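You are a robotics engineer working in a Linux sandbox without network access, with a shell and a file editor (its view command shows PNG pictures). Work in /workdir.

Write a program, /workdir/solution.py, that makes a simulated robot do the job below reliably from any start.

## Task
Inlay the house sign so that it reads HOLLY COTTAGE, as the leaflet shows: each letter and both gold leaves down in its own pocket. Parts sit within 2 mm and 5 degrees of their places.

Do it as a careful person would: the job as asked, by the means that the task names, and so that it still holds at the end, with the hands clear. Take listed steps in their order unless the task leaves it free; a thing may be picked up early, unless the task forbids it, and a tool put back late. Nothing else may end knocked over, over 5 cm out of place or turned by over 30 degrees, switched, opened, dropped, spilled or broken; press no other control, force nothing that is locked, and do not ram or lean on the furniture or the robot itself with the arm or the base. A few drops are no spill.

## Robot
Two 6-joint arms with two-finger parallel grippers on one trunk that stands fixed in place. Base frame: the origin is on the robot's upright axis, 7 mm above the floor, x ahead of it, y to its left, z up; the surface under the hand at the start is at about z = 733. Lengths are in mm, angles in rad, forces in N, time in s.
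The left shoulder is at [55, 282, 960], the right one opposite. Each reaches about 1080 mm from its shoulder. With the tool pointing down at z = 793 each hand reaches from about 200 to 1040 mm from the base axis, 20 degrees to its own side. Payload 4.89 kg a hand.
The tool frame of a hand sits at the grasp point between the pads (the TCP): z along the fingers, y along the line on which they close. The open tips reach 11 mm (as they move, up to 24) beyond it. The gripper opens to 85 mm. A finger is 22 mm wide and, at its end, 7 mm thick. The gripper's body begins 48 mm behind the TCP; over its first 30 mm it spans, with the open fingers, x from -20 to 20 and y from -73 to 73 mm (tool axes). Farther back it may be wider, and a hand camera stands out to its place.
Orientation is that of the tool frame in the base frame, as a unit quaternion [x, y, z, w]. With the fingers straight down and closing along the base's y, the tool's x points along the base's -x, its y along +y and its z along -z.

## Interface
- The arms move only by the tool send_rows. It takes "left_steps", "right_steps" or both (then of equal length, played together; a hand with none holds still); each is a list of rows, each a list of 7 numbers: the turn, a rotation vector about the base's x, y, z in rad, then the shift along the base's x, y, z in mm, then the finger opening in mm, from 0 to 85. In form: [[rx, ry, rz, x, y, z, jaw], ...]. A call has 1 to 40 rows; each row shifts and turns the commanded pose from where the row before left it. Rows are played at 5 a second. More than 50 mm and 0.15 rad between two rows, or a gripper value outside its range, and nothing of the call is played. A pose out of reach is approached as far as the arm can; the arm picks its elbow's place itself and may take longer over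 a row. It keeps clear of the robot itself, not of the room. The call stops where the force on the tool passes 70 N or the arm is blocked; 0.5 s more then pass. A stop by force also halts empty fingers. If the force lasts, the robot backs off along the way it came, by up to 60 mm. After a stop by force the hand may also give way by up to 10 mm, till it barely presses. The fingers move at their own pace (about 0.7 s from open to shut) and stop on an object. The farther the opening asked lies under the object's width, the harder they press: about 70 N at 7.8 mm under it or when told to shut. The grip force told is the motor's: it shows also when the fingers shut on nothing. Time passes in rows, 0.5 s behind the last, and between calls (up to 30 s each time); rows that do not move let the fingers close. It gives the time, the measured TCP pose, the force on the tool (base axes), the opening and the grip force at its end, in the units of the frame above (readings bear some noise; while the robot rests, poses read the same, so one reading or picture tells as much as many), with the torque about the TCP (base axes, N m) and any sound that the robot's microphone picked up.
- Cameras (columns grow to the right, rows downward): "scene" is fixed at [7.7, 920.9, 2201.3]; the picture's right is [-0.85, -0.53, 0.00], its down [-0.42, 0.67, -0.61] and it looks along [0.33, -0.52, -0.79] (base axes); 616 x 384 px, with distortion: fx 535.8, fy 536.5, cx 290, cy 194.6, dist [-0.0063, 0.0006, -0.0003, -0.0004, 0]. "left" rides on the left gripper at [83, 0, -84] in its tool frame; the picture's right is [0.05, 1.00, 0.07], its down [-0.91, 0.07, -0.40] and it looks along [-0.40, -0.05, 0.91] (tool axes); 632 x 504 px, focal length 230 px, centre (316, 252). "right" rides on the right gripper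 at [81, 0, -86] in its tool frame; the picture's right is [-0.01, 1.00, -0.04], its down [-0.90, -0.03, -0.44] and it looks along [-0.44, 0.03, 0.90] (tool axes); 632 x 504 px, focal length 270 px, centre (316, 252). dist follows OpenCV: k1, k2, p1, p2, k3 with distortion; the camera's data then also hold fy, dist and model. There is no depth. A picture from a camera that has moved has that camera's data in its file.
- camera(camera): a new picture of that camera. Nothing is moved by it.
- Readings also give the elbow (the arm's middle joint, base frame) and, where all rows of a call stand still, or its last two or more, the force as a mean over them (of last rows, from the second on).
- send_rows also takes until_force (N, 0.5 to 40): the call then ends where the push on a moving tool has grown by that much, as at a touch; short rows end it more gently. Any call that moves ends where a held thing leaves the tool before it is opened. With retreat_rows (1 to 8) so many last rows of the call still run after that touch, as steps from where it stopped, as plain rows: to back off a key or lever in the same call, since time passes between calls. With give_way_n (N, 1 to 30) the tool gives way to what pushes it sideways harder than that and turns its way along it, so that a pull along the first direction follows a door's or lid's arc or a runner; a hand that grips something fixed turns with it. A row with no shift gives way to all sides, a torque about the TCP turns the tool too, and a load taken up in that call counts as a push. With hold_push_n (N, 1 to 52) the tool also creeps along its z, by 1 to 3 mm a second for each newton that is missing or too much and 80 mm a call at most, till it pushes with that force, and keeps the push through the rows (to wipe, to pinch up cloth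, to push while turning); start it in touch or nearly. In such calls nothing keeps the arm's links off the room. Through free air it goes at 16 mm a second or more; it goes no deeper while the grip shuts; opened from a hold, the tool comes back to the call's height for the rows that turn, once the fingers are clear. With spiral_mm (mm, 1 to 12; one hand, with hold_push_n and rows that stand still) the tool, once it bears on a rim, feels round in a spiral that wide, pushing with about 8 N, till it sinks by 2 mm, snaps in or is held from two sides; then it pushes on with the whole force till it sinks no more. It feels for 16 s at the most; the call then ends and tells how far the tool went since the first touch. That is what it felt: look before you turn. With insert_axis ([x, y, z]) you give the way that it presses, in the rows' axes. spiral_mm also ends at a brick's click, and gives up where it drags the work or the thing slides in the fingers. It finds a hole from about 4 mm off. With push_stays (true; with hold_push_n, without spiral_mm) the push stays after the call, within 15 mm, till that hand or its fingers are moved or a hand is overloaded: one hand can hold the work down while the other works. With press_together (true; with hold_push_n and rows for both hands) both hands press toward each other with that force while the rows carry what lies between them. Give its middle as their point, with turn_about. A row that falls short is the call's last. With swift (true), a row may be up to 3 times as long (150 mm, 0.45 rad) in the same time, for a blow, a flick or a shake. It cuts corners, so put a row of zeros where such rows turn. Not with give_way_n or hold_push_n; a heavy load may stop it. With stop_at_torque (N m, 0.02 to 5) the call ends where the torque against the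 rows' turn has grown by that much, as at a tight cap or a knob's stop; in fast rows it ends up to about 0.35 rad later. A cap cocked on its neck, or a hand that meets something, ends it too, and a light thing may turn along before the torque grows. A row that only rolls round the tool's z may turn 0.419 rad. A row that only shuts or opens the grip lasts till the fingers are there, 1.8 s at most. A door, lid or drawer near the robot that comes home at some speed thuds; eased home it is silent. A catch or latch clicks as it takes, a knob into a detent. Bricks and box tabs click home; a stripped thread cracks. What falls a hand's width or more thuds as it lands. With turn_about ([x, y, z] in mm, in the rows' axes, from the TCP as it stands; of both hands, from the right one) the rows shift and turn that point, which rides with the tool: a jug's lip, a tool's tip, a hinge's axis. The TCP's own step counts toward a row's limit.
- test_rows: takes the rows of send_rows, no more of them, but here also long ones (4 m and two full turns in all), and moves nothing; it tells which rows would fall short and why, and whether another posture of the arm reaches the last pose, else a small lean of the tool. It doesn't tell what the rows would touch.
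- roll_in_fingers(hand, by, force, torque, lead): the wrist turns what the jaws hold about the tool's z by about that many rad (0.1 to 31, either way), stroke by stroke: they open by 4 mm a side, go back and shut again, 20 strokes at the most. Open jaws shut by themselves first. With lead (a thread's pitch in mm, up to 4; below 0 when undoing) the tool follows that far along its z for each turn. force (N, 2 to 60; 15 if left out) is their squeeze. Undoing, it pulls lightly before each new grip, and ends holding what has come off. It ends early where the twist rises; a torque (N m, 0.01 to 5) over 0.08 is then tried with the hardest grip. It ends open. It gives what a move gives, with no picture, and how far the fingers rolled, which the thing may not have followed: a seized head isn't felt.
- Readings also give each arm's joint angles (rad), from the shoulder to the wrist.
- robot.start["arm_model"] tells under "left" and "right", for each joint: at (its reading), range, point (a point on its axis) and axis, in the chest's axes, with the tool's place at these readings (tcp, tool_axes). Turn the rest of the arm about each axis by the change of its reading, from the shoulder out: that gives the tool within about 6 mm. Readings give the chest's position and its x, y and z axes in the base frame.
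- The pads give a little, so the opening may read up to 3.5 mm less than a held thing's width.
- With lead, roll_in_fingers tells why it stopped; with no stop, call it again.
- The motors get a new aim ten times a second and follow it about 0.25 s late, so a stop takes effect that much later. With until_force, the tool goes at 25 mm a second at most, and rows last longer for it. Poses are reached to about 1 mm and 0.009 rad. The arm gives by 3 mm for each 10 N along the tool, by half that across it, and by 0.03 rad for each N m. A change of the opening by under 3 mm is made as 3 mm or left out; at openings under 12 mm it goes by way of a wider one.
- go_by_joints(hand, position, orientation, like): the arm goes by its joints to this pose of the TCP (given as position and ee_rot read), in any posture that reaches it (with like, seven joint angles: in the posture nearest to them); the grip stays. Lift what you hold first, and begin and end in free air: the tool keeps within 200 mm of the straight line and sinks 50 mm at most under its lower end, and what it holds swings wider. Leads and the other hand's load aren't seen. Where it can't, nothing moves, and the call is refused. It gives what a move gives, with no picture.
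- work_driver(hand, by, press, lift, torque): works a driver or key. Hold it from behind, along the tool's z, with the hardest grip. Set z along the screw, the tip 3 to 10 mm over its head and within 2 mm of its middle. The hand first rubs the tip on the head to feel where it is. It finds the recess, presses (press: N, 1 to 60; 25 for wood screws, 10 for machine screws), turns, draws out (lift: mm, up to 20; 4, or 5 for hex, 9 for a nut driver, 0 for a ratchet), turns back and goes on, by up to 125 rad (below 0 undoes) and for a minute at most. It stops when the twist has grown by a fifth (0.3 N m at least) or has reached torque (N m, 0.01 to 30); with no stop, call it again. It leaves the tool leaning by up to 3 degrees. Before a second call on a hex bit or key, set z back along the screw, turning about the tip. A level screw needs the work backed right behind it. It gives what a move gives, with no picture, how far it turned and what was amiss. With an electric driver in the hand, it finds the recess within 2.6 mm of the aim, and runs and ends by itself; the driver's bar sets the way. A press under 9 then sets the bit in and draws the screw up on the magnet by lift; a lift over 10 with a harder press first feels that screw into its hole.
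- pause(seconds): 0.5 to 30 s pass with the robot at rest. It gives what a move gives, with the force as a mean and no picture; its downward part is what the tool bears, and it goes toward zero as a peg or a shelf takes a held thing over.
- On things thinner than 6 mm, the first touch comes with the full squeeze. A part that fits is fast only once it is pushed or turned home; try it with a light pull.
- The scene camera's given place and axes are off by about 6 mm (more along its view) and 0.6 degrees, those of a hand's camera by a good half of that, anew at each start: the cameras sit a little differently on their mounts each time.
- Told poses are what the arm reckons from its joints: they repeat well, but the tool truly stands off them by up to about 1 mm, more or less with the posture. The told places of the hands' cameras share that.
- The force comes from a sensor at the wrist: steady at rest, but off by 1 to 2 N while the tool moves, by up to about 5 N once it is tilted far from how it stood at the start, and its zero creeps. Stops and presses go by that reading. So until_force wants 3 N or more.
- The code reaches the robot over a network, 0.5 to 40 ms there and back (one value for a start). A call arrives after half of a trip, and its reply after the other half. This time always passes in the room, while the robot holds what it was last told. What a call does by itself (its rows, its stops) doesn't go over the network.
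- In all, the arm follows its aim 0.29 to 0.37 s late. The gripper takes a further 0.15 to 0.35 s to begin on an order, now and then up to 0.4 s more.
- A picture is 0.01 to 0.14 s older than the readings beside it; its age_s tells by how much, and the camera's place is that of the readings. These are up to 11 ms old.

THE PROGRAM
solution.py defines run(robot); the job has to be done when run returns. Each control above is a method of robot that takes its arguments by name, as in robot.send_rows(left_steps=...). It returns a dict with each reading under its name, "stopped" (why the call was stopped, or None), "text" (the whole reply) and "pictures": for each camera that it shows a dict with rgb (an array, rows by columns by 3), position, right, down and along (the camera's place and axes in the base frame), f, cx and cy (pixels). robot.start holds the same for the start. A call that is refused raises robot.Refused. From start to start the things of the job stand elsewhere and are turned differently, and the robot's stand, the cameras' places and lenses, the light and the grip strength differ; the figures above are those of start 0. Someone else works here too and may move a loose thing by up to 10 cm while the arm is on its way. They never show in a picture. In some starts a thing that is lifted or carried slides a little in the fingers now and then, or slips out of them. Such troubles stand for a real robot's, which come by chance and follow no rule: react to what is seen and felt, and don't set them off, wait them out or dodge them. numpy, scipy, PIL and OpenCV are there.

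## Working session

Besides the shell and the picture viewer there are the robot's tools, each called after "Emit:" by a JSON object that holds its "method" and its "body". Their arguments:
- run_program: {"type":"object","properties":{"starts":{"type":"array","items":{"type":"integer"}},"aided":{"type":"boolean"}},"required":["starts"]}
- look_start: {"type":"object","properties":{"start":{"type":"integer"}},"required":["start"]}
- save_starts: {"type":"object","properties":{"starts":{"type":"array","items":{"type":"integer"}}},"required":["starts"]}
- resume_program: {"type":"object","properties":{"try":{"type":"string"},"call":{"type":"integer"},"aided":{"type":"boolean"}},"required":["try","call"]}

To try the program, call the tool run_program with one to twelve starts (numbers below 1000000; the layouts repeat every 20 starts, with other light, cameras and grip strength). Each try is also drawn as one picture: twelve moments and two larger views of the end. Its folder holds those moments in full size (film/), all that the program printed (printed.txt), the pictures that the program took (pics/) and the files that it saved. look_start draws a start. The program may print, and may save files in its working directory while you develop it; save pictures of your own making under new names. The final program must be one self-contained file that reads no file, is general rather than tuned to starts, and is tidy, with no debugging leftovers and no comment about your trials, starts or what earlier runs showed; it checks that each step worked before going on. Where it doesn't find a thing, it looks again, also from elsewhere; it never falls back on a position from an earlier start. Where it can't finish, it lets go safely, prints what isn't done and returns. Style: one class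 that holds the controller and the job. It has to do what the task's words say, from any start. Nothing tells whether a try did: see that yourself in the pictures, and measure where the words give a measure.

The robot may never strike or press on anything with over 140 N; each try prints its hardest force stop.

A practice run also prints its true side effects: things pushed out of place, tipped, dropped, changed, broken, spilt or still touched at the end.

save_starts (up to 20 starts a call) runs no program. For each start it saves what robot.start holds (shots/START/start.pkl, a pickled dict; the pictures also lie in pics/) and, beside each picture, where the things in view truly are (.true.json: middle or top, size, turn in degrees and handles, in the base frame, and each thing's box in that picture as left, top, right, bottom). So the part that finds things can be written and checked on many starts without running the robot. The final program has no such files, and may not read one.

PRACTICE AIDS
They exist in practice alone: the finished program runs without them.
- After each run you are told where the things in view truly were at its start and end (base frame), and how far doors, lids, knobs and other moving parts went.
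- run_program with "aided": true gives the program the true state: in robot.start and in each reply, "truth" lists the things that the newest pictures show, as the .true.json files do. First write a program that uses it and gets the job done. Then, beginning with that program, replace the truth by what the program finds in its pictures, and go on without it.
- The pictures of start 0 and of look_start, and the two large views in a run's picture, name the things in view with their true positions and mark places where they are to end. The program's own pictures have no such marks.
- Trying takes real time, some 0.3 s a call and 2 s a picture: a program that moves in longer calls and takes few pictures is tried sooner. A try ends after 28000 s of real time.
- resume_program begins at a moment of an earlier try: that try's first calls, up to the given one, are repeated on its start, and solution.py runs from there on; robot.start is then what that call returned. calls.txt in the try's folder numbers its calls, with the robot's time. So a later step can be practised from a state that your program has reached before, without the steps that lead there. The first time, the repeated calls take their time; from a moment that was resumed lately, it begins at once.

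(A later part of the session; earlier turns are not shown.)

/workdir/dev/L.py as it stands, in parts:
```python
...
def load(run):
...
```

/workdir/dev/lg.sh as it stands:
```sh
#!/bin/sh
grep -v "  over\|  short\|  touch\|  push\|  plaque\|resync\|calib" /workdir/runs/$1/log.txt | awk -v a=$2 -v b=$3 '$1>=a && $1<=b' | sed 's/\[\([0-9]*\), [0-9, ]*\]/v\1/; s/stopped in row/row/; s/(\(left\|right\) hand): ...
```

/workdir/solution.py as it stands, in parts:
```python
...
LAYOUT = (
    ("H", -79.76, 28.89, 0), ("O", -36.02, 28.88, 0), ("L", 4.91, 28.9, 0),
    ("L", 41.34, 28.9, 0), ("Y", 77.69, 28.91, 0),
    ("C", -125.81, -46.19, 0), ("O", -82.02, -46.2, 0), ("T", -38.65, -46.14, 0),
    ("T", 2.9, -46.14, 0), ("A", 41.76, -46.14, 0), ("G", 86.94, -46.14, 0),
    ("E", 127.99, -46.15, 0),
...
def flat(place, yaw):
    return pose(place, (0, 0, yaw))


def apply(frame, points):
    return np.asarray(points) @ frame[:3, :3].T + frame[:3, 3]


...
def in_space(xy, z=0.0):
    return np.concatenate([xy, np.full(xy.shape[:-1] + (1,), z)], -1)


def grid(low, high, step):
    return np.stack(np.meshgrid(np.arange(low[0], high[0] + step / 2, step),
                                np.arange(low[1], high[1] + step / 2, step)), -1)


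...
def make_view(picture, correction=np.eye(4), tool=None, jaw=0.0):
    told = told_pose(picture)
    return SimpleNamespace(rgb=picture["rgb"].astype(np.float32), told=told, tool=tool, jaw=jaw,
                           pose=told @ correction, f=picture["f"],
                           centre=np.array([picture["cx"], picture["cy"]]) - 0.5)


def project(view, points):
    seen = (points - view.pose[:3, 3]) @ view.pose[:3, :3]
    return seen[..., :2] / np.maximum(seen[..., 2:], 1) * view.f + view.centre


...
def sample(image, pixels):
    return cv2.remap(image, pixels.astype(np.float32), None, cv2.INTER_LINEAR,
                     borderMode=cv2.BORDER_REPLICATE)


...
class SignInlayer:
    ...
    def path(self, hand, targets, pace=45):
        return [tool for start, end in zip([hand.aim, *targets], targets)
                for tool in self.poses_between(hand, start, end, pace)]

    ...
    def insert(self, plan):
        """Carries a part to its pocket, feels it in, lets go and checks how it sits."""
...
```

Emit:
{"method": "run_program", "body": {"starts": [7112,7133,7154,7175,7196,7217,7238,7259,7260,7283,7306,7328]}}

```text
start 7112: the program ran to its end; ended at 628 s after 368 calls; force stops 0; side effects: none; picture: runs/025_start7112/film.png
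truly, at the start (base frame, mm): house sign plaque middle [695.0, 15.0, 744.0], turned 11.0 degrees; letter h inlay middle [599.0, 224.0, 741.0], turned 86.0 degrees; letter o inlay middle [668.0, 373.0, 746.0], turned 67.0 degrees; letter l inlay middle [738.0, -167.0, 746.0], turned -155.0 degrees; letter l inlay middle [785.0, -296.0, 746.0], turned 111.0 degrees; letter y inlay middle [811.0, -167.0, 746.0], turned -85.0 degrees; letter c inlay middle [666.0, -293.0, 746.0], turned -153.0 degrees; letter o inlay middle [493.0, 367.0, 741.0], turned 74.0 degrees; letter t inlay middle [463.0, 447.0, 741.0], turned 9.0 degrees; letter t inlay middle [564.0, -294.0, 741.0], turned 64.0 degrees; letter a inlay middle [714.0, 323.0, 746.0], turned -173.0 degrees; letter g inlay middle [558.0, -216.0, 741.0], turned 58.0 degrees; letter e inlay middle [641.0, 480.0, 746.0], turned -48.0 degrees; holly leaf inlay middle [726.0, 494.0, 746.0], turned -26.0 degrees; holly leaf inlay middle [838.0, -324.0, 746.0], turned -18.0 degrees; second letter board middle [758.0, -233.0, 739.0], turned -94.0 degrees
truly, at the end (base frame, mm): house sign plaque middle [695.0, 15.0, 744.0], turned 11.0 degrees; letter h inlay middle [618.0, 26.0, 758.0], turned 11.0 degrees; letter o inlay middle [658.0, 35.0, 758.0], turned 11.0 degrees; letter l inlay middle [728.0, 48.0, 758.0], turned 11.0 degrees; letter l inlay middle [695.0, 42.0, 758.0], turned 11.0 degrees; letter y inlay middle [761.0, 55.0, 758.0], turned 11.0 degrees; letter c inlay middle [589.0, -50.0, 758.0], turned 12.0 degrees; letter o inlay middle [629.0, -42.0, 758.0], turned 11.0 degrees; letter t inlay middle [668.0, -34.0, 758.0], turned 11.0 degrees; letter t inlay middle [707.0, -27.0, 758.0], turned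 11.0 degrees; letter a inlay middle [741.0, -19.0, 758.0], turned 11.0 degrees; letter g inlay middle [783.0, -12.0, 758.0], turned 11.0 degrees; letter e inlay middle [820.0, -4.0, 758.0], turned 11.0 degrees; holly leaf inlay middle [570.0, 17.0, 758.0], turned 151.0 degrees; holly leaf inlay middle [811.0, 65.0, 758.0], turned 51.0 degrees; yellow cloth middle [409.0, 727.0, 753.0], its own corners [[499.0, 788.0, 734.0], [403.0, 740.0, 734.0], [296.0, 642.0, 734.0], [411.0, 826.0, 734.0]], 28% lying open
All parts are in their pockets.

start 7133: the program ran to its end; ended at 703 s after 413 calls; force stops 0; side effects: none; picture: runs/025_start7133/film.png
truly, at the start (base frame, mm): house sign plaque middle [802.0, 69.0, 746.0], turned 86.0 degrees; letter h inlay middle [617.0, 360.0, 742.0], turned 45.0 degrees; letter o inlay middle [897.0, 307.0, 748.0], turned 46.0 degrees; letter l inlay middle [792.0, 429.0, 748.0], turned -137.0 degrees; letter l inlay middle [817.0, -236.0, 748.0], turned 69.0 degrees; letter y inlay middle [610.0, -331.0, 742.0], turned 180.0 degrees; letter c inlay middle [748.0, 300.0, 748.0], turned 27.0 degrees; letter o inlay middle [800.0, 338.0, 748.0], turned 54.0 degrees; letter t inlay middle [597.0, 263.0, 742.0], turned 152.0 degrees; letter t inlay middle [631.0, -256.0, 742.0], turned -74.0 degrees; letter a inlay middle [862.0, -200.0, 748.0], turned 48.0 degrees; letter g inlay middle [733.0, -214.0, 748.0], turned -145.0 degrees; letter e inlay middle [802.0, -316.0, 748.0], turned -171.0 degrees; holly leaf inlay middle [925.0, 456.0, 752.0], turned -109.0 degrees; holly leaf inlay middle [857.0, -316.0, 748.0], turned -7.0 degrees; second letter board middle [798.0, -254.0, 741.0], turned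 -91.0 degrees
truly, at the end (base frame, mm): house sign plaque middle [802.0, 69.0, 746.0], turned 86.0 degrees; letter h inlay middle [769.0, -6.0, 760.0], turned 86.0 degrees; letter o inlay middle [772.0, 36.0, 760.0], turned 86.0 degrees; letter l inlay middle [774.0, 76.0, 760.0], turned 86.0 degrees; letter l inlay middle [777.0, 111.0, 760.0], turned 86.0 degrees; letter y inlay middle [780.0, 147.0, 760.0], turned 86.0 degrees; letter c inlay middle [838.0, -56.0, 760.0], turned 87.0 degrees; letter o inlay middle [842.0, -14.0, 760.0], turned 86.0 degrees; letter t inlay middle [844.0, 29.0, 760.0], turned 86.0 degrees; letter t inlay middle [847.0, 68.0, 760.0], turned 86.0 degrees; letter a inlay middle [850.0, 106.0, 760.0], turned 86.0 degrees; letter g inlay middle [853.0, 151.0, 760.0], turned 86.0 degrees; letter e inlay middle [856.0, 190.0, 760.0], turned 85.0 degrees; holly leaf inlay middle [765.0, -58.0, 760.0], turned -134.0 degrees; holly leaf inlay middle [783.0, 200.0, 760.0], turned 126.0 degrees; blue t-shirt middle [624.0, -699.0, 775.0], its own corners (two of the hem, then the upper outer ends) [[634.0, -582.0, 736.0], [643.0, -710.0, 736.0], [520.0, -599.0, 737.0], [695.0, -627.0, 735.0]], the middle of its top edge [600.0, -833.0, 740.0], 13% lying open
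All parts are in their pockets.

start 7154: the program ran to its end; ended at 704 s after 420 calls; force stops 0; side effects: none; picture: runs/025_start7154/film.png
truly, at the start (base frame, mm): house sign plaque middle [743.0, -214.0, 753.0], turned -107.0 degrees; letter h inlay middle [690.0, 146.0, 756.0], turned 157.0 degrees; letter o inlay middle [841.0, 9.0, 756.0], turned 168.0 degrees; letter l inlay middle [760.0, 92.0, 756.0], turned -106.0 degrees; letter l inlay middle [593.0, -524.0, 756.0], turned -17.0 degrees; letter y inlay middle [712.0, 203.0, 756.0], turned -112.0 degrees; letter c inlay middle [600.0, -419.0, 756.0], turned 46.0 degrees; letter o inlay middle [621.0, 226.0, 750.0], turned 98.0 degrees; letter t inlay middle [712.0, -507.0, 756.0], turned 162.0 degrees; letter t inlay middle [443.0, -402.0, 750.0], turned 56.0 degrees; letter a inlay middle [531.0, -548.0, 756.0], turned -35.0 degrees; letter g inlay middle [518.0, -347.0, 750.0], turned 38.0 degrees; letter e inlay middle [779.0, 167.0, 756.0], turned 139.0 degrees; holly leaf inlay middle [810.0, 74.0, 756.0], turned -161.0 degrees; holly leaf inlay middle [683.0, -583.0, 756.0], turned 23.0 degrees; first letter board middle [774.0, 116.0, 748.0], turned -106.0 degrees
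truly, at the end (base frame, mm): house sign plaque middle [743.0, -214.0, 753.0], turned -107.0 degrees; letter c inlay middle [736.0, -85.0, 767.0], turned -107.0 degrees; letter t inlay middle [699.0, -203.0, 767.0], turned -107.0 degrees; letter a inlay middle [689.0, -239.0, 767.0], turned -107.0 degrees; letter e inlay middle [664.0, -318.0, 767.0], turned -107.0 degrees; holly leaf inlay middle [732.0, -344.0, 767.0], turned -67.0 degrees; second letter board middle [623.0, -513.0, 748.0], turned -108.0 degrees; blue t-shirt middle [348.0, -897.0, 783.0], its own corners (two of the hem, then the upper outer ends) [[387.0, -786.0, 744.0], [363.0, -912.0, 744.0], [273.0, -773.0, 744.0], [435.0, -844.0, 743.0]], the middle of its top edge [291.0, -1020.0, 748.0], 13% lying open
The L has shifted in the fingers.
The C has shifted in the fingers.
All parts are in their pockets.

start 7175: the program ran to its end; ended at 700 s after 431 calls; force stops 0; side effects: none; picture: runs/025_start7175/film.png
truly, at the start (base frame, mm): house sign plaque middle [654.0, -203.0, 752.0], turned -19.0 degrees; letter h inlay middle [827.0, 139.0, 761.0], turned -171.0 degrees; letter o inlay middle [722.0, 34.0, 755.0], turned -30.0 degrees; letter l inlay middle [666.0, -480.0, 755.0], turned -3.0 degrees; letter l inlay middle [634.0, -536.0, 755.0], turned 153.0 degrees; letter y inlay middle [408.0, -495.0, 749.0], turned -155.0 degrees; letter c inlay middle [677.0, 118.0, 755.0], turned 175.0 degrees; letter o inlay middle [789.0, -3.0, 755.0], turned 17.0 degrees; letter t inlay middle [588.0, 76.0, 749.0], turned -127.0 degrees; letter t inlay middle [449.0, -432.0, 749.0], turned -161.0 degrees; letter a inlay middle [731.0, -503.0, 755.0],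 turned -90.0 degrees; letter g inlay middle [568.0, -504.0, 755.0], turned -8.0 degrees; letter e inlay middle [768.0, 116.0, 755.0], turned -129.0 degrees; holly leaf inlay middle [844.0, 40.0, 755.0], turned -95.0 degrees; holly leaf inlay middle [657.0, -620.0, 755.0], turned -8.0 degrees; second letter board middle [640.0, -536.0, 748.0], turned -108.0 degrees
truly, at the end (base frame, mm): house sign plaque middle [654.0, -203.0, 752.0], turned -19.0 degrees; letter h inlay middle [597.0, -155.0, 765.0], turned -20.0 degrees; letter o inlay middle [573.0, -217.0, 765.0], turned 162.0 degrees; letter l inlay middle [666.0, -180.0, 765.0], turned -19.0 degrees; letter l inlay middle [697.0, -190.0, 765.0], turned -20.0 degrees; letter y inlay middle [727.0, -201.0, 765.0], turned -19.0 degrees; letter c inlay middle [536.0, -205.0, 765.0], turned -20.0 degrees; letter o inlay middle [632.0, -168.0, 765.0], turned -19.0 degrees; letter t inlay middle [644.0, -242.0, 765.0], turned -19.0 degrees; letter t inlay middle [609.0, -230.0, 765.0], turned -20.0 degrees; letter a inlay middle [675.0, -253.0, 765.0], turned -19.0 degrees; letter g inlay middle [713.0, -266.0, 765.0], turned -19.0 degrees; letter e inlay middle [747.0, -278.0, 765.0], turned -19.0 degrees; holly leaf inlay middle [773.0, -217.0, 765.0], turned 21.0 degrees; holly leaf inlay middle [553.0, -140.0, 765.0], turned 121.0 degrees; second letter board middle [640.0, -536.0, 748.0], turned -108.0 degrees
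The E has slipped out of the fingers.
All parts are in their pockets.

start 7196: the program ran to its end; ended at 584 s after 367 calls; force stops 0; side effects: none; picture: runs/025_start7196/film.png
truly, at the start (base frame, mm): house sign plaque middle [700.0, 58.0, 744.0], turned -149.0 degrees; letter h inlay middle [509.0, 244.0, 740.0], turned 104.0 degrees; letter o inlay middle [779.0, 311.0, 746.0], turned -26.0 degrees; letter l inlay middle [673.0, 384.0, 746.0], turned -43.0 degrees; letter l inlay middle [809.0, -293.0, 746.0], turned 174.0 degrees; letter y inlay middle [754.0, -158.0, 740.0], turned -179.0 degrees; letter c inlay middle [845.0, -210.0, 746.0], turned 78.0 degrees; letter o inlay middle [527.0, 343.0, 740.0], turned -143.0 degrees; letter t inlay middle [638.0, 257.0, 746.0], turned 40.0 degrees; letter t inlay middle [635.0, -195.0, 740.0], turned 29.0 degrees; letter a inlay middle [696.0, 291.0, 746.0], turned 85.0 degrees; letter g inlay middle [653.0, -361.0, 740.0], turned -130.0 degrees; letter e inlay middle [784.0, -228.0, 746.0], turned 36.0 degrees; holly leaf inlay middle [762.0, 423.0, 750.0], turned 180.0 degrees; holly leaf inlay middle [913.0, -257.0, 746.0], turned 140.0 degrees; first letter board middle [689.0, 337.0, 738.0], turned -73.0 degrees
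truly, at the end (base frame, mm): house sign plaque middle [701.0, 56.0, 744.0], turned -149.0 degrees; letter h inlay middle [781.0, 72.0, 758.0], turned -149.0 degrees; letter o inlay middle [745.0, 50.0, 758.0], turned 32.0 degrees; letter l inlay middle [711.0, 29.0, 758.0], turned -149.0 degrees; letter l inlay middle [681.0, 11.0, 758.0], turned -149.0 degrees; letter y inlay middle [651.0, -7.0, 758.0], turned -148.0 degrees; letter c inlay middle [782.0, 157.0, 758.0], turned -148.0 degrees; letter o inlay middle [746.0, 135.0, 758.0], turned 32.0 degrees; letter t inlay middle [676.0, 93.0, 758.0], turned -149.0 degrees; letter t inlay middle [710.0, 113.0, 758.0], turned -148.0 degrees; holly leaf inlay middle [826.0, 98.0, 758.0], turned -9.0 degrees; holly leaf inlay middle [606.0, -35.0, 758.0], turned -109.0 degrees; yellow cloth middle [400.0, 650.0, 752.0], its own corners [[482.0, 721.0, 733.0], [392.0, 663.0, 733.0], [296.0, 553.0, 733.0], [390.0, 750.0, 733.0]], 28% lying open
All parts are in their pockets.

start 7217: the program ran to its end; ended at 654 s after 415 calls; force stops 0; side effects: none; picture: runs/025_start7217/film.png
truly, at the start (base frame, mm): house sign plaque middle [773.0, -28.0, 753.0], turned -75.0 degrees; letter h inlay middle [489.0, 266.0, 749.0], turned -173.0 degrees; letter o inlay middle [717.0, -346.0, 755.0], turned -42.0 degrees; letter l inlay middle [648.0, 352.0, 755.0], turned 158.0 degrees; letter l inlay middle [785.0, -380.0, 755.0], turned -45.0 degrees; letter y inlay middle [572.0, -260.0, 749.0], turned 88.0 degrees; letter c inlay middle [646.0, 234.0, 755.0], turned 152.0 degrees; letter o inlay middle [587.0, 105.0, 749.0], turned 177.0 degrees; letter t inlay middle [562.0, 302.0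, 757.0], turned 158.0 degrees; letter t inlay middle [608.0, -334.0, 749.0], turned 123.0 degrees; letter a inlay middle [862.0, -292.0, 755.0], turned -83.0 degrees; letter g inlay middle [722.0, 250.0, 755.0], turned -178.0 degrees; letter e inlay middle [796.0, -304.0, 755.0], turned -85.0 degrees; holly leaf inlay middle [709.0, 322.0, 755.0], turned 161.0 degrees; holly leaf inlay middle [848.0, -372.0, 755.0], turned -49.0 degrees; first letter board middle [651.0, 294.0, 747.0], turned -93.0 degrees
truly, at the end (base frame, mm): house sign plaque middle [774.0, -28.0, 753.0], turned -75.0 degrees; letter h inlay middle [781.0, 53.0, 767.0], turned -75.0 degrees; letter o inlay middle [711.0, 37.0, 767.0], turned 106.0 degrees; letter l inlay middle [801.0, -25.0, 767.0], turned -75.0 degrees; letter l inlay middle [810.0, -58.0, 767.0], turned -75.0 degrees; letter y inlay middle [820.0, -92.0, 767.0], turned -75.0 degrees; letter c inlay middle [700.0, 77.0, 767.0], turned -75.0 degrees; letter o inlay middle [792.0, 13.0, 767.0], turned -76.0 degrees; letter t inlay middle [732.0, -42.0, 767.0], turned -75.0 degrees; letter t inlay middle [722.0, -3.0, 767.0], turned -75.0 degrees; letter a inlay middle [742.0, -78.0, 767.0], turned -75.0 degrees; letter g inlay middle [753.0, -119.0, 767.0], turned -75.0 degrees; letter e inlay middle [763.0, -157.0, 767.0], turned -76.0 degrees; holly leaf inlay middle [768.0, 103.0, 767.0], turned 65.0 degrees; holly leaf inlay middle [833.0, -143.0, 767.0], turned -35.0 degrees; yellow cloth middle [365.0, 589.0, 761.0], its own corners [[448.0, 660.0, 743.0], [357.0, 601.0, 743.0], [262.0, 491.0, 743.0], [356.0, 688.0, 743.0]], 28% lying open
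All parts are in their pockets.

start 7238: the program ran to its end; ended at 562 s after 334 calls; force stops 0; side effects: none; picture: runs/025_start7238/film.png
truly, at the start (base frame, mm): house sign plaque middle [692.0, -21.0, 748.0], turned -152.0 degrees; letter h inlay middle [516.0, 181.0, 744.0], turned 97.0 degrees; letter o inlay middle [722.0, -407.0, 751.0], turned -16.0 degrees; letter l inlay middle [747.0, 369.0, 751.0], turned -162.0 degrees; letter l inlay middle [772.0, -344.0, 751.0], turned -165.0 degrees; letter y inlay middle [583.0, -314.0, 744.0], turned 115.0 degrees; letter c inlay middle [727.0, 292.0, 751.0], turned 87.0 degrees; letter o inlay middle [500.0, 266.0, 744.0], turned 8.0 degrees; letter t inlay middle [559.0, 283.0, 744.0], turned 24.0 degrees; letter t inlay middle [614.0, -404.0, 744.0], turned -45.0 degrees; letter a inlay middle [861.0, -264.0, 751.0], turned 159.0 degrees; letter g inlay middle [766.0, 234.0, 751.0], turned 170.0 degrees; letter e inlay middle [789.0, -253.0, 751.0], turned 143.0 degrees; holly leaf inlay middle [808.0, 357.0, 751.0], turned 78.0 degrees; holly leaf inlay middle [867.0, -344.0, 751.0], turned -69.0 degrees; first letter board middle [730.0, 319.0, 743.0], turned -103.0 degrees
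truly, at the end (base frame, mm): house sign plaque middle [692.0, -21.0, 748.0], turned -152.0 degrees; letter h inlay middle [771.0, -10.0, 762.0], turned -152.0 degrees; letter o inlay middle [740.0, 54.0, 762.0], turned 28.0 degrees; letter l inlay middle [701.0, -48.0, 762.0], turned -151.0 degrees; letter l inlay middle [671.0, -64.0, 762.0], turned -152.0 degrees; letter y inlay middle [640.0, -81.0, 762.0], turned -152.0 degrees; letter c inlay middle [776.0, 73.0, 762.0], turned -152.0 degrees; letter o inlay middle [735.0, -29.0, 762.0], turned -151.0 degrees; letter t inlay middle [669.0, 15.0, 762.0], turned -152.0 degrees; letter t inlay middle [704.0, 34.0, 762.0], turned -151.0 degrees; letter a inlay middle [637.0, -2.0, 762.0], turned -152.0 degrees; letter g inlay middle [599.0, -22.0, 762.0], turned -152.0 degrees; letter e inlay middle [565.0, -40.0, 762.0], turned -152.0 degrees; holly leaf inlay middle [595.0, -106.0, 762.0], turned -112.0 degrees; holly leaf inlay middle [816.0, 13.0, 762.0], turned -12.0 degrees; yellow cloth middle [422.0, 623.0, 756.0], its own corners [[510.0, 688.0, 738.0], [415.0, 637.0, 738.0], [312.0, 534.0, 738.0], [420.0, 723.0, 738.0]], 28% lying open
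All parts are in their pockets.

start 7259: the program ran to its end; ended at 590 s after 343 calls; force stops 0; side effects: none; picture: runs/025_start7259/film.png
truly, at the start (base frame, mm): house sign plaque middle [733.0, 127.0, 762.0], turned 179.0 degrees; letter h inlay middle [630.0, 454.0, 764.0], turned -130.0 degrees; letter o inlay middle [797.0, 399.0, 764.0], turned 63.0 degrees; letter l inlay middle [730.0, 538.0, 767.0], turned 159.0 degrees; letter l inlay middle [829.0, -208.0, 764.0], turned 3.0 degrees; letter y inlay middle [631.0, -228.0, 758.0], turned -59.0 degrees; letter c inlay middle [724.0, 431.0, 764.0], turned 39.0 degrees; letter o inlay middle [538.0, 344.0, 758.0], turned -36.0 degrees; letter t inlay middle [531.0, 506.0, 758.0], turned -47.0 degrees; letter t inlay middle [751.0, -237.0, 764.0], turned -127.0 degrees; letter a inlay middle [878.0, -58.0, 768.0], turned 73.0 degrees; letter g inlay middle [590.0, -91.0, 758.0], turned 175.0 degrees; letter e inlay middle [826.0, -121.0, 764.0], turned -80.0 degrees; holly leaf inlay middle [802.0, 525.0, 764.0], turned 108.0 degrees; holly leaf inlay middle [902.0, -147.0, 764.0], turned -130.0 degrees; first letter board middle [721.0, 455.0, 755.0], turned -80.0 degrees
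truly, at the end (base frame, mm): house sign plaque middle [733.0, 127.0, 762.0], turned 179.0 degrees; letter h inlay middle [813.0, 95.0, 776.0], turned 179.0 degrees; letter o inlay middle [817.0, 171.0, 776.0], turned 179.0 degrees; letter l inlay middle [728.0, 97.0, 776.0], turned 179.0 degrees; letter l inlay middle [690.0, 99.0, 776.0], turned 179.0 degrees; letter y inlay middle [654.0, 99.0, 776.0], turned 179.0 degrees; letter c inlay middle [862.0, 170.0, 776.0], turned 179.0 degrees; letter o inlay middle [769.0, 96.0, 776.0], turned -2.0 degrees; letter t inlay middle [773.0, 172.0, 776.0], turned 179.0 degrees; letter t inlay middle [731.0, 173.0, 776.0], turned 178.0 degrees; letter a inlay middle [692.0, 174.0, 776.0], turned 179.0 degrees; letter g inlay middle [647.0, 175.0, 776.0], turned 179.0 degrees; letter e inlay middle [606.0, 176.0, 776.0], turned 179.0 degrees; holly leaf inlay middle [867.0, 94.0, 776.0], turned -42.0 degrees; holly leaf inlay middle [599.0, 100.0, 776.0], turned -141.0 degrees; yellow cloth middle [436.0, 787.0, 769.0], its own corners [[523.0, 853.0, 750.0], [429.0, 800.0, 750.0], [328.0, 696.0, 750.0], [432.0, 887.0, 750.0]], 28% lying open
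All parts are in their pockets.

start 7260: the program ran to its end; ended at 593 s after 350 calls; force stops 0; side effects: none; picture: runs/025_start7260/film.png
truly, at the start (base frame, mm): house sign plaque middle [702.0, -16.0, 745.0], turned -179.0 degrees; letter h inlay middle [793.0, -253.0, 747.0], turned -170.0 degrees; letter o inlay middle [620.0, -230.0, 753.0], turned -72.0 degrees; letter l inlay middle [814.0, 330.0, 747.0], turned -12.0 degrees; letter l inlay middle [717.0, -350.0, 747.0], turned -118.0 degrees; letter y inlay middle [777.0, 278.0, 747.0], turned -26.0 degrees; letter c inlay middle [842.0, 215.0, 747.0], turned 18.0 degrees; letter o inlay middle [645.0, 201.0, 741.0], turned -89.0 degrees; letter t inlay middle [648.0, 397.0, 741.0], turned -127.0 degrees; letter t inlay middle [489.0, -264.0, 741.0], turned -47.0 degrees; letter a inlay middle [785.0, 216.0, 747.0], turned -34.0 degrees; letter g inlay middle [561.0, -178.0, 741.0], turned 59.0 degrees; letter e inlay middle [717.0, -296.0, 747.0], turned 72.0 degrees; holly leaf inlay middle [873.0, 322.0, 747.0], turned -138.0 degrees; holly leaf inlay middle [817.0, -327.0, 747.0], turned 48.0 degrees; first letter board middle [808.0, 281.0, 739.0], turned -117.0 degrees
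truly, at the end (base frame, mm): house sign plaque middle [703.0, -16.0, 745.0], turned -179.0 degrees; letter h inlay middle [782.0, -44.0, 760.0], turned -179.0 degrees; letter o inlay middle [739.0, -44.0, 760.0], turned 0.0 degrees; letter l inlay middle [661.0, -45.0, 760.0], turned -179.0 degrees; letter l inlay middle [698.0, -45.0, 760.0], turned -179.0 degrees; letter y inlay middle [625.0, -45.0, 760.0], turned -179.0 degrees; letter c inlay middle [828.0, 32.0, 760.0], turned -179.0 degrees; letter o inlay middle [784.0, 31.0, 760.0], turned 1.0 degrees; letter t inlay middle [741.0, 31.0, 760.0], turned -180.0 degrees; letter t inlay middle [699.0, 30.0, 760.0], turned -179.0 degrees; letter a inlay middle [660.0, 30.0, 760.0], turned -179.0 degrees; letter g inlay middle [615.0, 30.0, 760.0], turned -180.0 degrees; letter e inlay middle [574.0, 29.0, 760.0], turned -180.0 degrees; holly leaf inlay middle [570.0, -46.0, 760.0], turned -140.0 degrees; holly leaf inlay middle [836.0, -44.0, 760.0], turned -39.0 degrees; blue t-shirt middle [459.0, -734.0, 774.0], its own corners (two of the hem, then the upper outer ends) [[490.0, -620.0, 735.0], [475.0, -748.0, 735.0], [375.0, -616.0, 736.0], [541.0, -675.0, 734.0]], the middle of its top edge [411.0, -861.0, 739.0], 13% lying open
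All parts are in their pockets.

start 7283: the program ran to its end; ended at 727 s after 457 calls; force stops 0; side effects: none; picture: runs/025_start7283/film.png
truly, at the start (base frame, mm): house sign plaque middle [785.0, -30.0, 748.0], turned -89.0 degrees; letter h inlay middle [521.0, 251.0, 745.0], turned -127.0 degrees; letter o inlay middle [796.0, 259.0, 750.0], turned 150.0 degrees; letter l inlay middle [832.0, -296.0, 750.0], turned 171.0 degrees; letter l inlay middle [874.0, -362.0, 750.0], turned -156.0 degrees; letter y inlay middle [618.0, 312.0, 750.0], turned 31.0 degrees; letter c inlay middle [711.0, 245.0, 750.0], turned 176.0 degrees; letter o inlay middle [779.0, -358.0, 750.0], turned -130.0 degrees; letter t inlay middle [533.0, 176.0, 745.0], turned 135.0 degrees; letter t inlay middle [894.0, -250.0, 750.0], turned 15.0 degrees; letter a inlay middle [778.0, -303.0, 750.0], turned -66.0 degrees; letter g inlay middle [682.0, -331.0, 745.0], turned 23.0 degrees; letter e inlay middle [680.0, 318.0, 750.0], turned -100.0 degrees; holly leaf inlay middle [756.0, 389.0, 750.0], turned -100.0 degrees; holly leaf inlay middle [934.0, -347.0, 750.0], turned 91.0 degrees; second letter board middle [855.0, -328.0, 743.0], turned -75.0 degrees
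truly, at the end (base frame, mm): house sign plaque middle [786.0, -29.0, 748.0], turned -89.0 degrees; letter h inlay middle [810.0, 42.0, 761.0], turned -89.0 degrees; letter o inlay middle [811.0, 3.0, 761.0], turned -89.0 degrees; letter l inlay middle [812.0, -34.0, 761.0], turned -88.0 degrees; letter l inlay middle [813.0, -65.0, 761.0], turned -89.0 degrees; letter y inlay middle [813.0, -98.0, 761.0], turned -89.0 degrees; letter c inlay middle [743.0, 82.0, 761.0], turned -88.0 degrees; letter o inlay middle [743.0, 42.0, 761.0], turned 91.0 degrees; letter t inlay middle [745.0, -33.0, 761.0], turned -89.0 degrees; letter t inlay middle [745.0, 4.0, 761.0], turned -89.0 degrees; letter a inlay middle [746.0, -68.0, 761.0], turned -89.0 degrees; letter g inlay middle [746.0, -107.0, 761.0], turned -89.0 degrees; letter e inlay middle [747.0, -144.0, 761.0], turned -89.0 degrees; holly leaf inlay middle [810.0, 89.0, 761.0], turned 52.0 degrees; holly leaf inlay middle [814.0, -147.0, 761.0], turned -49.0 degrees; yellow cloth middle [412.0, 609.0, 757.0], its own corners [[496.0, 678.0, 738.0], [404.0, 622.0, 738.0], [306.0, 514.0, 738.0], [405.0, 708.0, 738.0]], 28% lying open
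All parts are in their pockets.

start 7306: the program ran to its end; ended at 591 s after 371 calls; force stops 0; side effects: none; picture: runs/025_start7306/film.png
truly, at the start (base frame, mm): house sign plaque middle [722.0, -177.0, 756.0], turned -178.0 degrees; letter h inlay middle [622.0, 205.0, 753.0], turned 150.0 degrees; letter o inlay middle [663.0, -486.0, 759.0], turned -88.0 degrees; letter l inlay middle [720.0, -466.0, 759.0], turned 105.0 degrees; letter l inlay middle [684.0, -376.0, 759.0], turned -168.0 degrees; letter y inlay middle [851.0, 84.0, 759.0], turned 15.0 degrees; letter c inlay middle [613.0, -409.0, 759.0], turned -175.0 degrees; letter o inlay middle [644.0, 78.0, 753.0], turned 177.0 degrees; letter t inlay middle [762.0, 133.0, 759.0], turned -103.0 degrees; letter t inlay middle [791.0, -436.0, 759.0], turned 157.0 degrees; letter a inlay middle [908.0, 61.0, 759.0], turned 64.0 degrees; letter g inlay middle [502.0, -457.0, 753.0], turned -72.0 degrees; letter e inlay middle [856.0, 172.0, 759.0], turned 30.0 degrees; holly leaf inlay middle [927.0, 154.0, 759.0], turned 171.0 degrees; holly leaf inlay middle [798.0, -506.0, 759.0], turned 97.0 degrees; first letter board middle [846.0, 155.0, 752.0], turned -109.0 degrees
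truly, at the end (base frame, mm): house sign plaque middle [722.0, -177.0, 756.0], turned -178.0 degrees; letter h inlay middle [794.0, -201.0, 769.0], turned -178.0 degrees; letter o inlay middle [754.0, -202.0, 769.0], turned 2.0 degrees; letter l inlay middle [686.0, -204.0, 769.0], turned -178.0 degrees; letter l inlay middle [718.0, -203.0, 769.0], turned -178.0 degrees; letter y inlay middle [654.0, -206.0, 769.0], turned -178.0 degrees; letter c inlay middle [831.0, -133.0, 769.0], turned -177.0 degrees; letter o inlay middle [793.0, -134.0, 769.0], turned -178.0 degrees; letter t inlay middle [718.0, -136.0, 769.0], turned -179.0 degrees; letter t inlay middle [754.0, -136.0, 769.0], turned -178.0 degrees; letter a inlay middle [683.0, -138.0, 769.0], turned -178.0 degrees; letter g inlay middle [644.0, -139.0, 769.0], turned -178.0 degrees; letter e inlay middle [608.0, -140.0, 769.0], turned -178.0 degrees; holly leaf inlay middle [606.0, -207.0, 769.0], turned -139.0 degrees; holly leaf inlay middle [840.0, -199.0, 769.0], turned -38.0 degrees; blue t-shirt middle [423.0, -834.0, 786.0], its own corners (two of the hem, then the upper outer ends) [[459.0, -722.0, 747.0], [438.0, -849.0, 747.0], [344.0, -712.0, 748.0], [508.0, -779.0, 747.0]], the middle of its top edge [369.0, -959.0, 751.0], 13% lying open
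All parts are in their pockets.

start 7328: the program ran to its end; ended at 654 s after 408 calls; force stops 0; side effects: none; picture: runs/025_start7328/film.png
truly, at the start (base frame, mm): house sign plaque middle [752.0, -108.0, 752.0], turned -177.0 degrees; letter h inlay middle [578.0, 215.0, 748.0], turned 142.0 degrees; letter o inlay middle [904.0, -260.0, 754.0], turned -29.0 degrees; letter l inlay middle [718.0, 377.0, 754.0], turned 63.0 degrees; letter l inlay middle [815.0, -435.0, 754.0], turned -100.0 degrees; letter y inlay middle [676.0, -391.0, 748.0], turned 116.0 degrees; letter c inlay middle [673.0, 286.0, 754.0], turned -142.0 degrees; letter o inlay middle [517.0, 322.0, 748.0], turned 127.0 degrees; letter t inlay middle [817.0, 304.0, 754.0], turned 74.0 degrees; letter t inlay middle [730.0, 236.0, 754.0], turned 111.0 degrees; letter a inlay middle [786.0, -368.0, 754.0], turned -75.0 degrees; letter g inlay middle [691.0, -299.0, 748.0], turned 111.0 degrees; letter e inlay middle [826.0, -294.0, 754.0], turned 102.0 degrees; holly leaf inlay middle [785.0, 408.0, 754.0], turned 168.0 degrees; holly leaf inlay middle [984.0, -377.0, 748.0], turned 106.0 degrees; first letter board middle [741.0, 302.0, 747.0], turned -73.0 degrees
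truly, at the end (base frame, mm): house sign plaque middle [778.0, -54.0, 752.0], turned -175.0 degrees; letter h inlay middle [853.0, -75.0, 765.0], turned -175.0 degrees; letter o inlay middle [814.0, -78.0, 765.0], turned 5.0 degrees; letter l inlay middle [743.0, -84.0, 765.0], turned -176.0 degrees; letter l inlay middle [776.0, -81.0, 765.0], turned -175.0 degrees; letter y inlay middle [710.0, -87.0, 765.0], turned -175.0 degrees; letter c inlay middle [890.0, -3.0, 765.0], turned -175.0 degrees; letter o inlay middle [850.0, -6.0, 765.0], turned -175.0 degrees; letter t inlay middle [772.0, -13.0, 765.0], turned -175.0 degrees; letter t inlay middle [810.0, -9.0, 765.0], turned -175.0 degrees; letter a inlay middle [737.0, -16.0, 765.0], turned -175.0 degrees; letter g inlay middle [695.0, -19.0, 765.0], turned -175.0 degrees; letter e inlay middle [658.0, -22.0, 765.0], turned -175.0 degrees; holly leaf inlay middle [902.0, -72.0, 765.0], turned -35.0 degrees; holly leaf inlay middle [659.0, -91.0, 765.0], turned -135.0 degrees; yellow cloth middle [452.0, 605.0, 761.0], its own corners [[538.0, 671.0, 742.0], [444.0, 618.0, 742.0], [344.0, 513.0, 742.0], [448.0, 704.0, 742.0]], 28% lying open
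All parts are in their pockets.
```

```bash
cd /workdir && cat > dev/endcheck.py <<'EOF'
import sys,glob,json; sys.path.insert(0,'/workdir')
from solution import *
# plaque x y z yaw | kind x y yaw ... (true end positions from the run's reply)
T={
7112:"695 15 744 11|H 618 26 11;O 658 35 11;L 728 48 11;L 695 42 11;Y 761 55 11;C 589 -50 12;O 629 -42 11;T 668 -34 11;T 707 -27 11;A 741 -19 11;G 783 -12 11;E 820 -4 11;leaf 570 17 151;leaf 811 65 51",
7133:"802 69 746 86|H 769 -6 86;O 772 36 86;L 774 76 86;L 777 111 86;Y 780 147 86;C 838 -56 87;O 842 -14 86;T 844 29 86;T 847 68 86;A 850 106 86;G 853 151 86;E 856 190 85;leaf 765 -58 -134;leaf 783 200 126",
7154:"743 -214 753 -107|C 736 -85 -107;T 699 -203 -107;A 689 -239 -107;E 664 -318 -107;leaf 732 -344 -67",
7175:"654 -203 752 -19|H 597 -155 -20;O 573 -217 162;L 666 -180 -19;L 697 -190 -20;Y 727 -201 -19;C 536 -205 -20;O 632 -168 -19;T 644 -242 -19;T 609 -230 -20;A 675 -253 -19;G 713 -266 -19;E 747 -278 -19;leaf 773 -217 21;leaf 553 -140 121",
7196:"701 56 744 -149|H 781 72 -149;O 745 50 32;L 711 29 -149;L 681 11 -149;Y 651 -7 -148;C 782 157 -148;O 746 135 32;T 676 93 -149;T 710 113 -148;leaf 826 98 -9;leaf 606 -35 -109",
7217:"774 -28 753 -75|H 781 53 -75;O 711 37 106;L 801 -25 -75;L 810 -58 -75;Y 820 -92 -75;C 700 77 -75;O 792 13 -76;T 732 -42 -75;T 722 -3 -75;A 742 -78 -75;G 753 -119 -75;E 763 -157 -76;leaf 768 103 65;leaf 833 -143 -35",
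7238:"692 -21 748 -152|H 771 -10 -152;O 740 54 28;L 701 -48 -151;L 671 -64 -152;Y 640 -81 -152;C 776 73 -152;O 735 -29 -151;T 669 15 -152;T 704 34 -151;A 637 -2 -152;G 599 -22 -152;E 565 -40 -152;leaf 595 -106 -112;leaf 816 13 -12",
7259:"733 127 762 179|H 813 95 179;O 817 171 179;L 728 97 179;L 690 99 179;Y 654 99 179;C 862 170 179;O 769 96 -2;T 773 172 179;T 731 173 178;A 692 174 179;G 647 175 179;E 606 176 179;leaf 867 94 -42;leaf 599 100 -141",
7260:"703 -16 745 -179|H 782 -44 -179;O 739 -44 0;L 661 -45 -179;L 698 -45 -179;Y 625 -45 -179;C 828 32 -179;O 784 31 1;T 741 31 -180;T 699 30 -179;A 660 30 -179;G 615 30 -180;E 574 29 -180;leaf 570 -46 -140;leaf 836 -44 -39",
7283:"786 -29 748 -89|H 810 42 -89;O 811 3 -89;L 812 -34 -88;L 813 -65 -89;Y 813 -98 -89;C 743 82 -88;O 743 42 91;T 745 -33 -89;T 745 4 -89;A 746 -68 -89;G 746 -107 -89;E 747 -144 -89;leaf 810 89 52;leaf 814 -147 -49",
7306:"722 -177 756 -178|H 794 -201 -178;O 754 -202 2;L 686 -204 -178;L 718 -203 -178;Y 654 -206 -178;C 831 -133 -177;O 793 -134 -178;T 718 -136 -179;T 754 -136 -178;A 683 -138 -178;G 644 -139 -178;E 608 -140 -178;leaf 606 -207 -139;leaf 840 -199 -38",
7328:"778 -54 752 -175|H 853 -75 -175;O 814 -78 5;L 743 -84 -176;L 776 -81 -175;Y 710 -87 -175;C 890 -3 -175;O 850 -6 -175;T 772 -13 -175;T 810 -9 -175;A 737 -16 -175;G 695 -19 -175;E 658 -22 -175;leaf 902 -72 -35;leaf 659 -91 -135"}
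tiles=[]
for s,t in T.items():
    p,rest=t.split('|'); px,py,pz,pyaw=map(float,p.split()); parts=[q.split() for q in rest.split(';')]
    best=None
    for sc,dy in product(np.arange(.84,1.03,.002),np.arange(-.5,.51,.1)):
        F=inv(flat((px,py,0),np.radians(pyaw+dy))); e=[]
        for k,x,y,a in parts:
            q=apply(F,(float(x),float(y),0))[:2]
            d,deg=min((norm(q-np.array([lx,ly])*sc),dg) for kk,lx,ly,dg in LAYOUT if kk==k)
            m=180 if k=='O' else 360
            e.append((d,abs((float(a)-pyaw-dy-deg+m/2)%m-m/2)))
        e=np.array(e)
        if best is None or (e[:,0]**2).sum()<best[0]: best=((e[:,0]**2).sum(),sc,e.max(0))
    print(s,len(parts),'parts; worst %.1f mm, %.1f deg'%tuple(best[2]))
    f=sorted(glob.glob(f'runs/025_start{s}/pics/*.png'),key=lambda f:int(f.split('/')[-1].split('_')[0]))[-1]
    pic=json.load(open(f[:-3]+'json')); pic['rgb']=cv2.imread(f); v=make_view(pic)
    g=in_space(grid((-195,-105),(195,105),1.0)[::-1],22.0)
    im=sample(v.rgb,project(v,apply(flat((px,py,pz),np.radians(pyaw)),g))).astype(np.uint8).copy()
    cv2.putText(im,str(s),(4,14),0,.5,(0,0,255)); tiles.append(im)
cv2.imwrite('out/ends.png',np.vstack([np.hstack(tiles[i:i+3]) for i in range(0,12,3)]))
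EOF
python3 dev/endcheck.py; md5sum solution.py runs/025_start7328/solution.py; rm -rf __pycache__
```

```text
7112 14 parts; worst 1.2 mm, 0.8 deg
7133 14 parts; worst 0.8 mm, 1.1 deg
7154 5 parts; worst 0.9 mm, 0.2 deg
7175 14 parts; worst 1.3 mm, 1.2 deg
7196 11 parts; worst 0.8 mm, 0.9 deg
7217 14 parts; worst 1.7 mm, 1.1 deg
7238 14 parts; worst 1.6 mm, 0.7 deg
7259 14 parts; worst 1.3 mm, 0.6 deg
7260 14 parts; worst 1.2 mm, 0.5 deg
7283 14 parts; worst 1.3 mm, 0.9 deg
7306 14 parts; worst 1.2 mm, 1.1 deg
7328 14 parts; worst 1.7 mm, 0.7 deg
3f24362c5d9f5fff6fe456f4fd5123ed  solution.py
3f24362c5d9f5fff6fe456f4fd5123ed  runs/025_start7328/solution.py
```

View /workdir/out/ends.png

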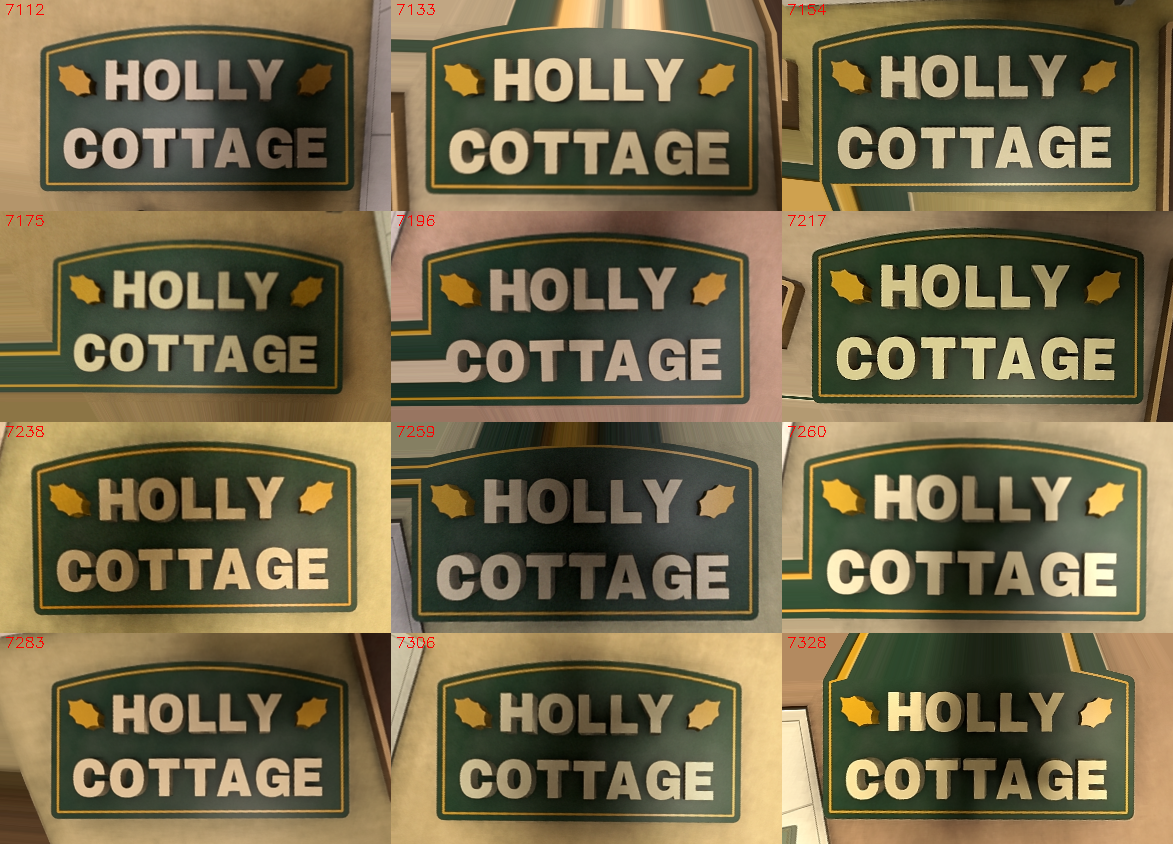

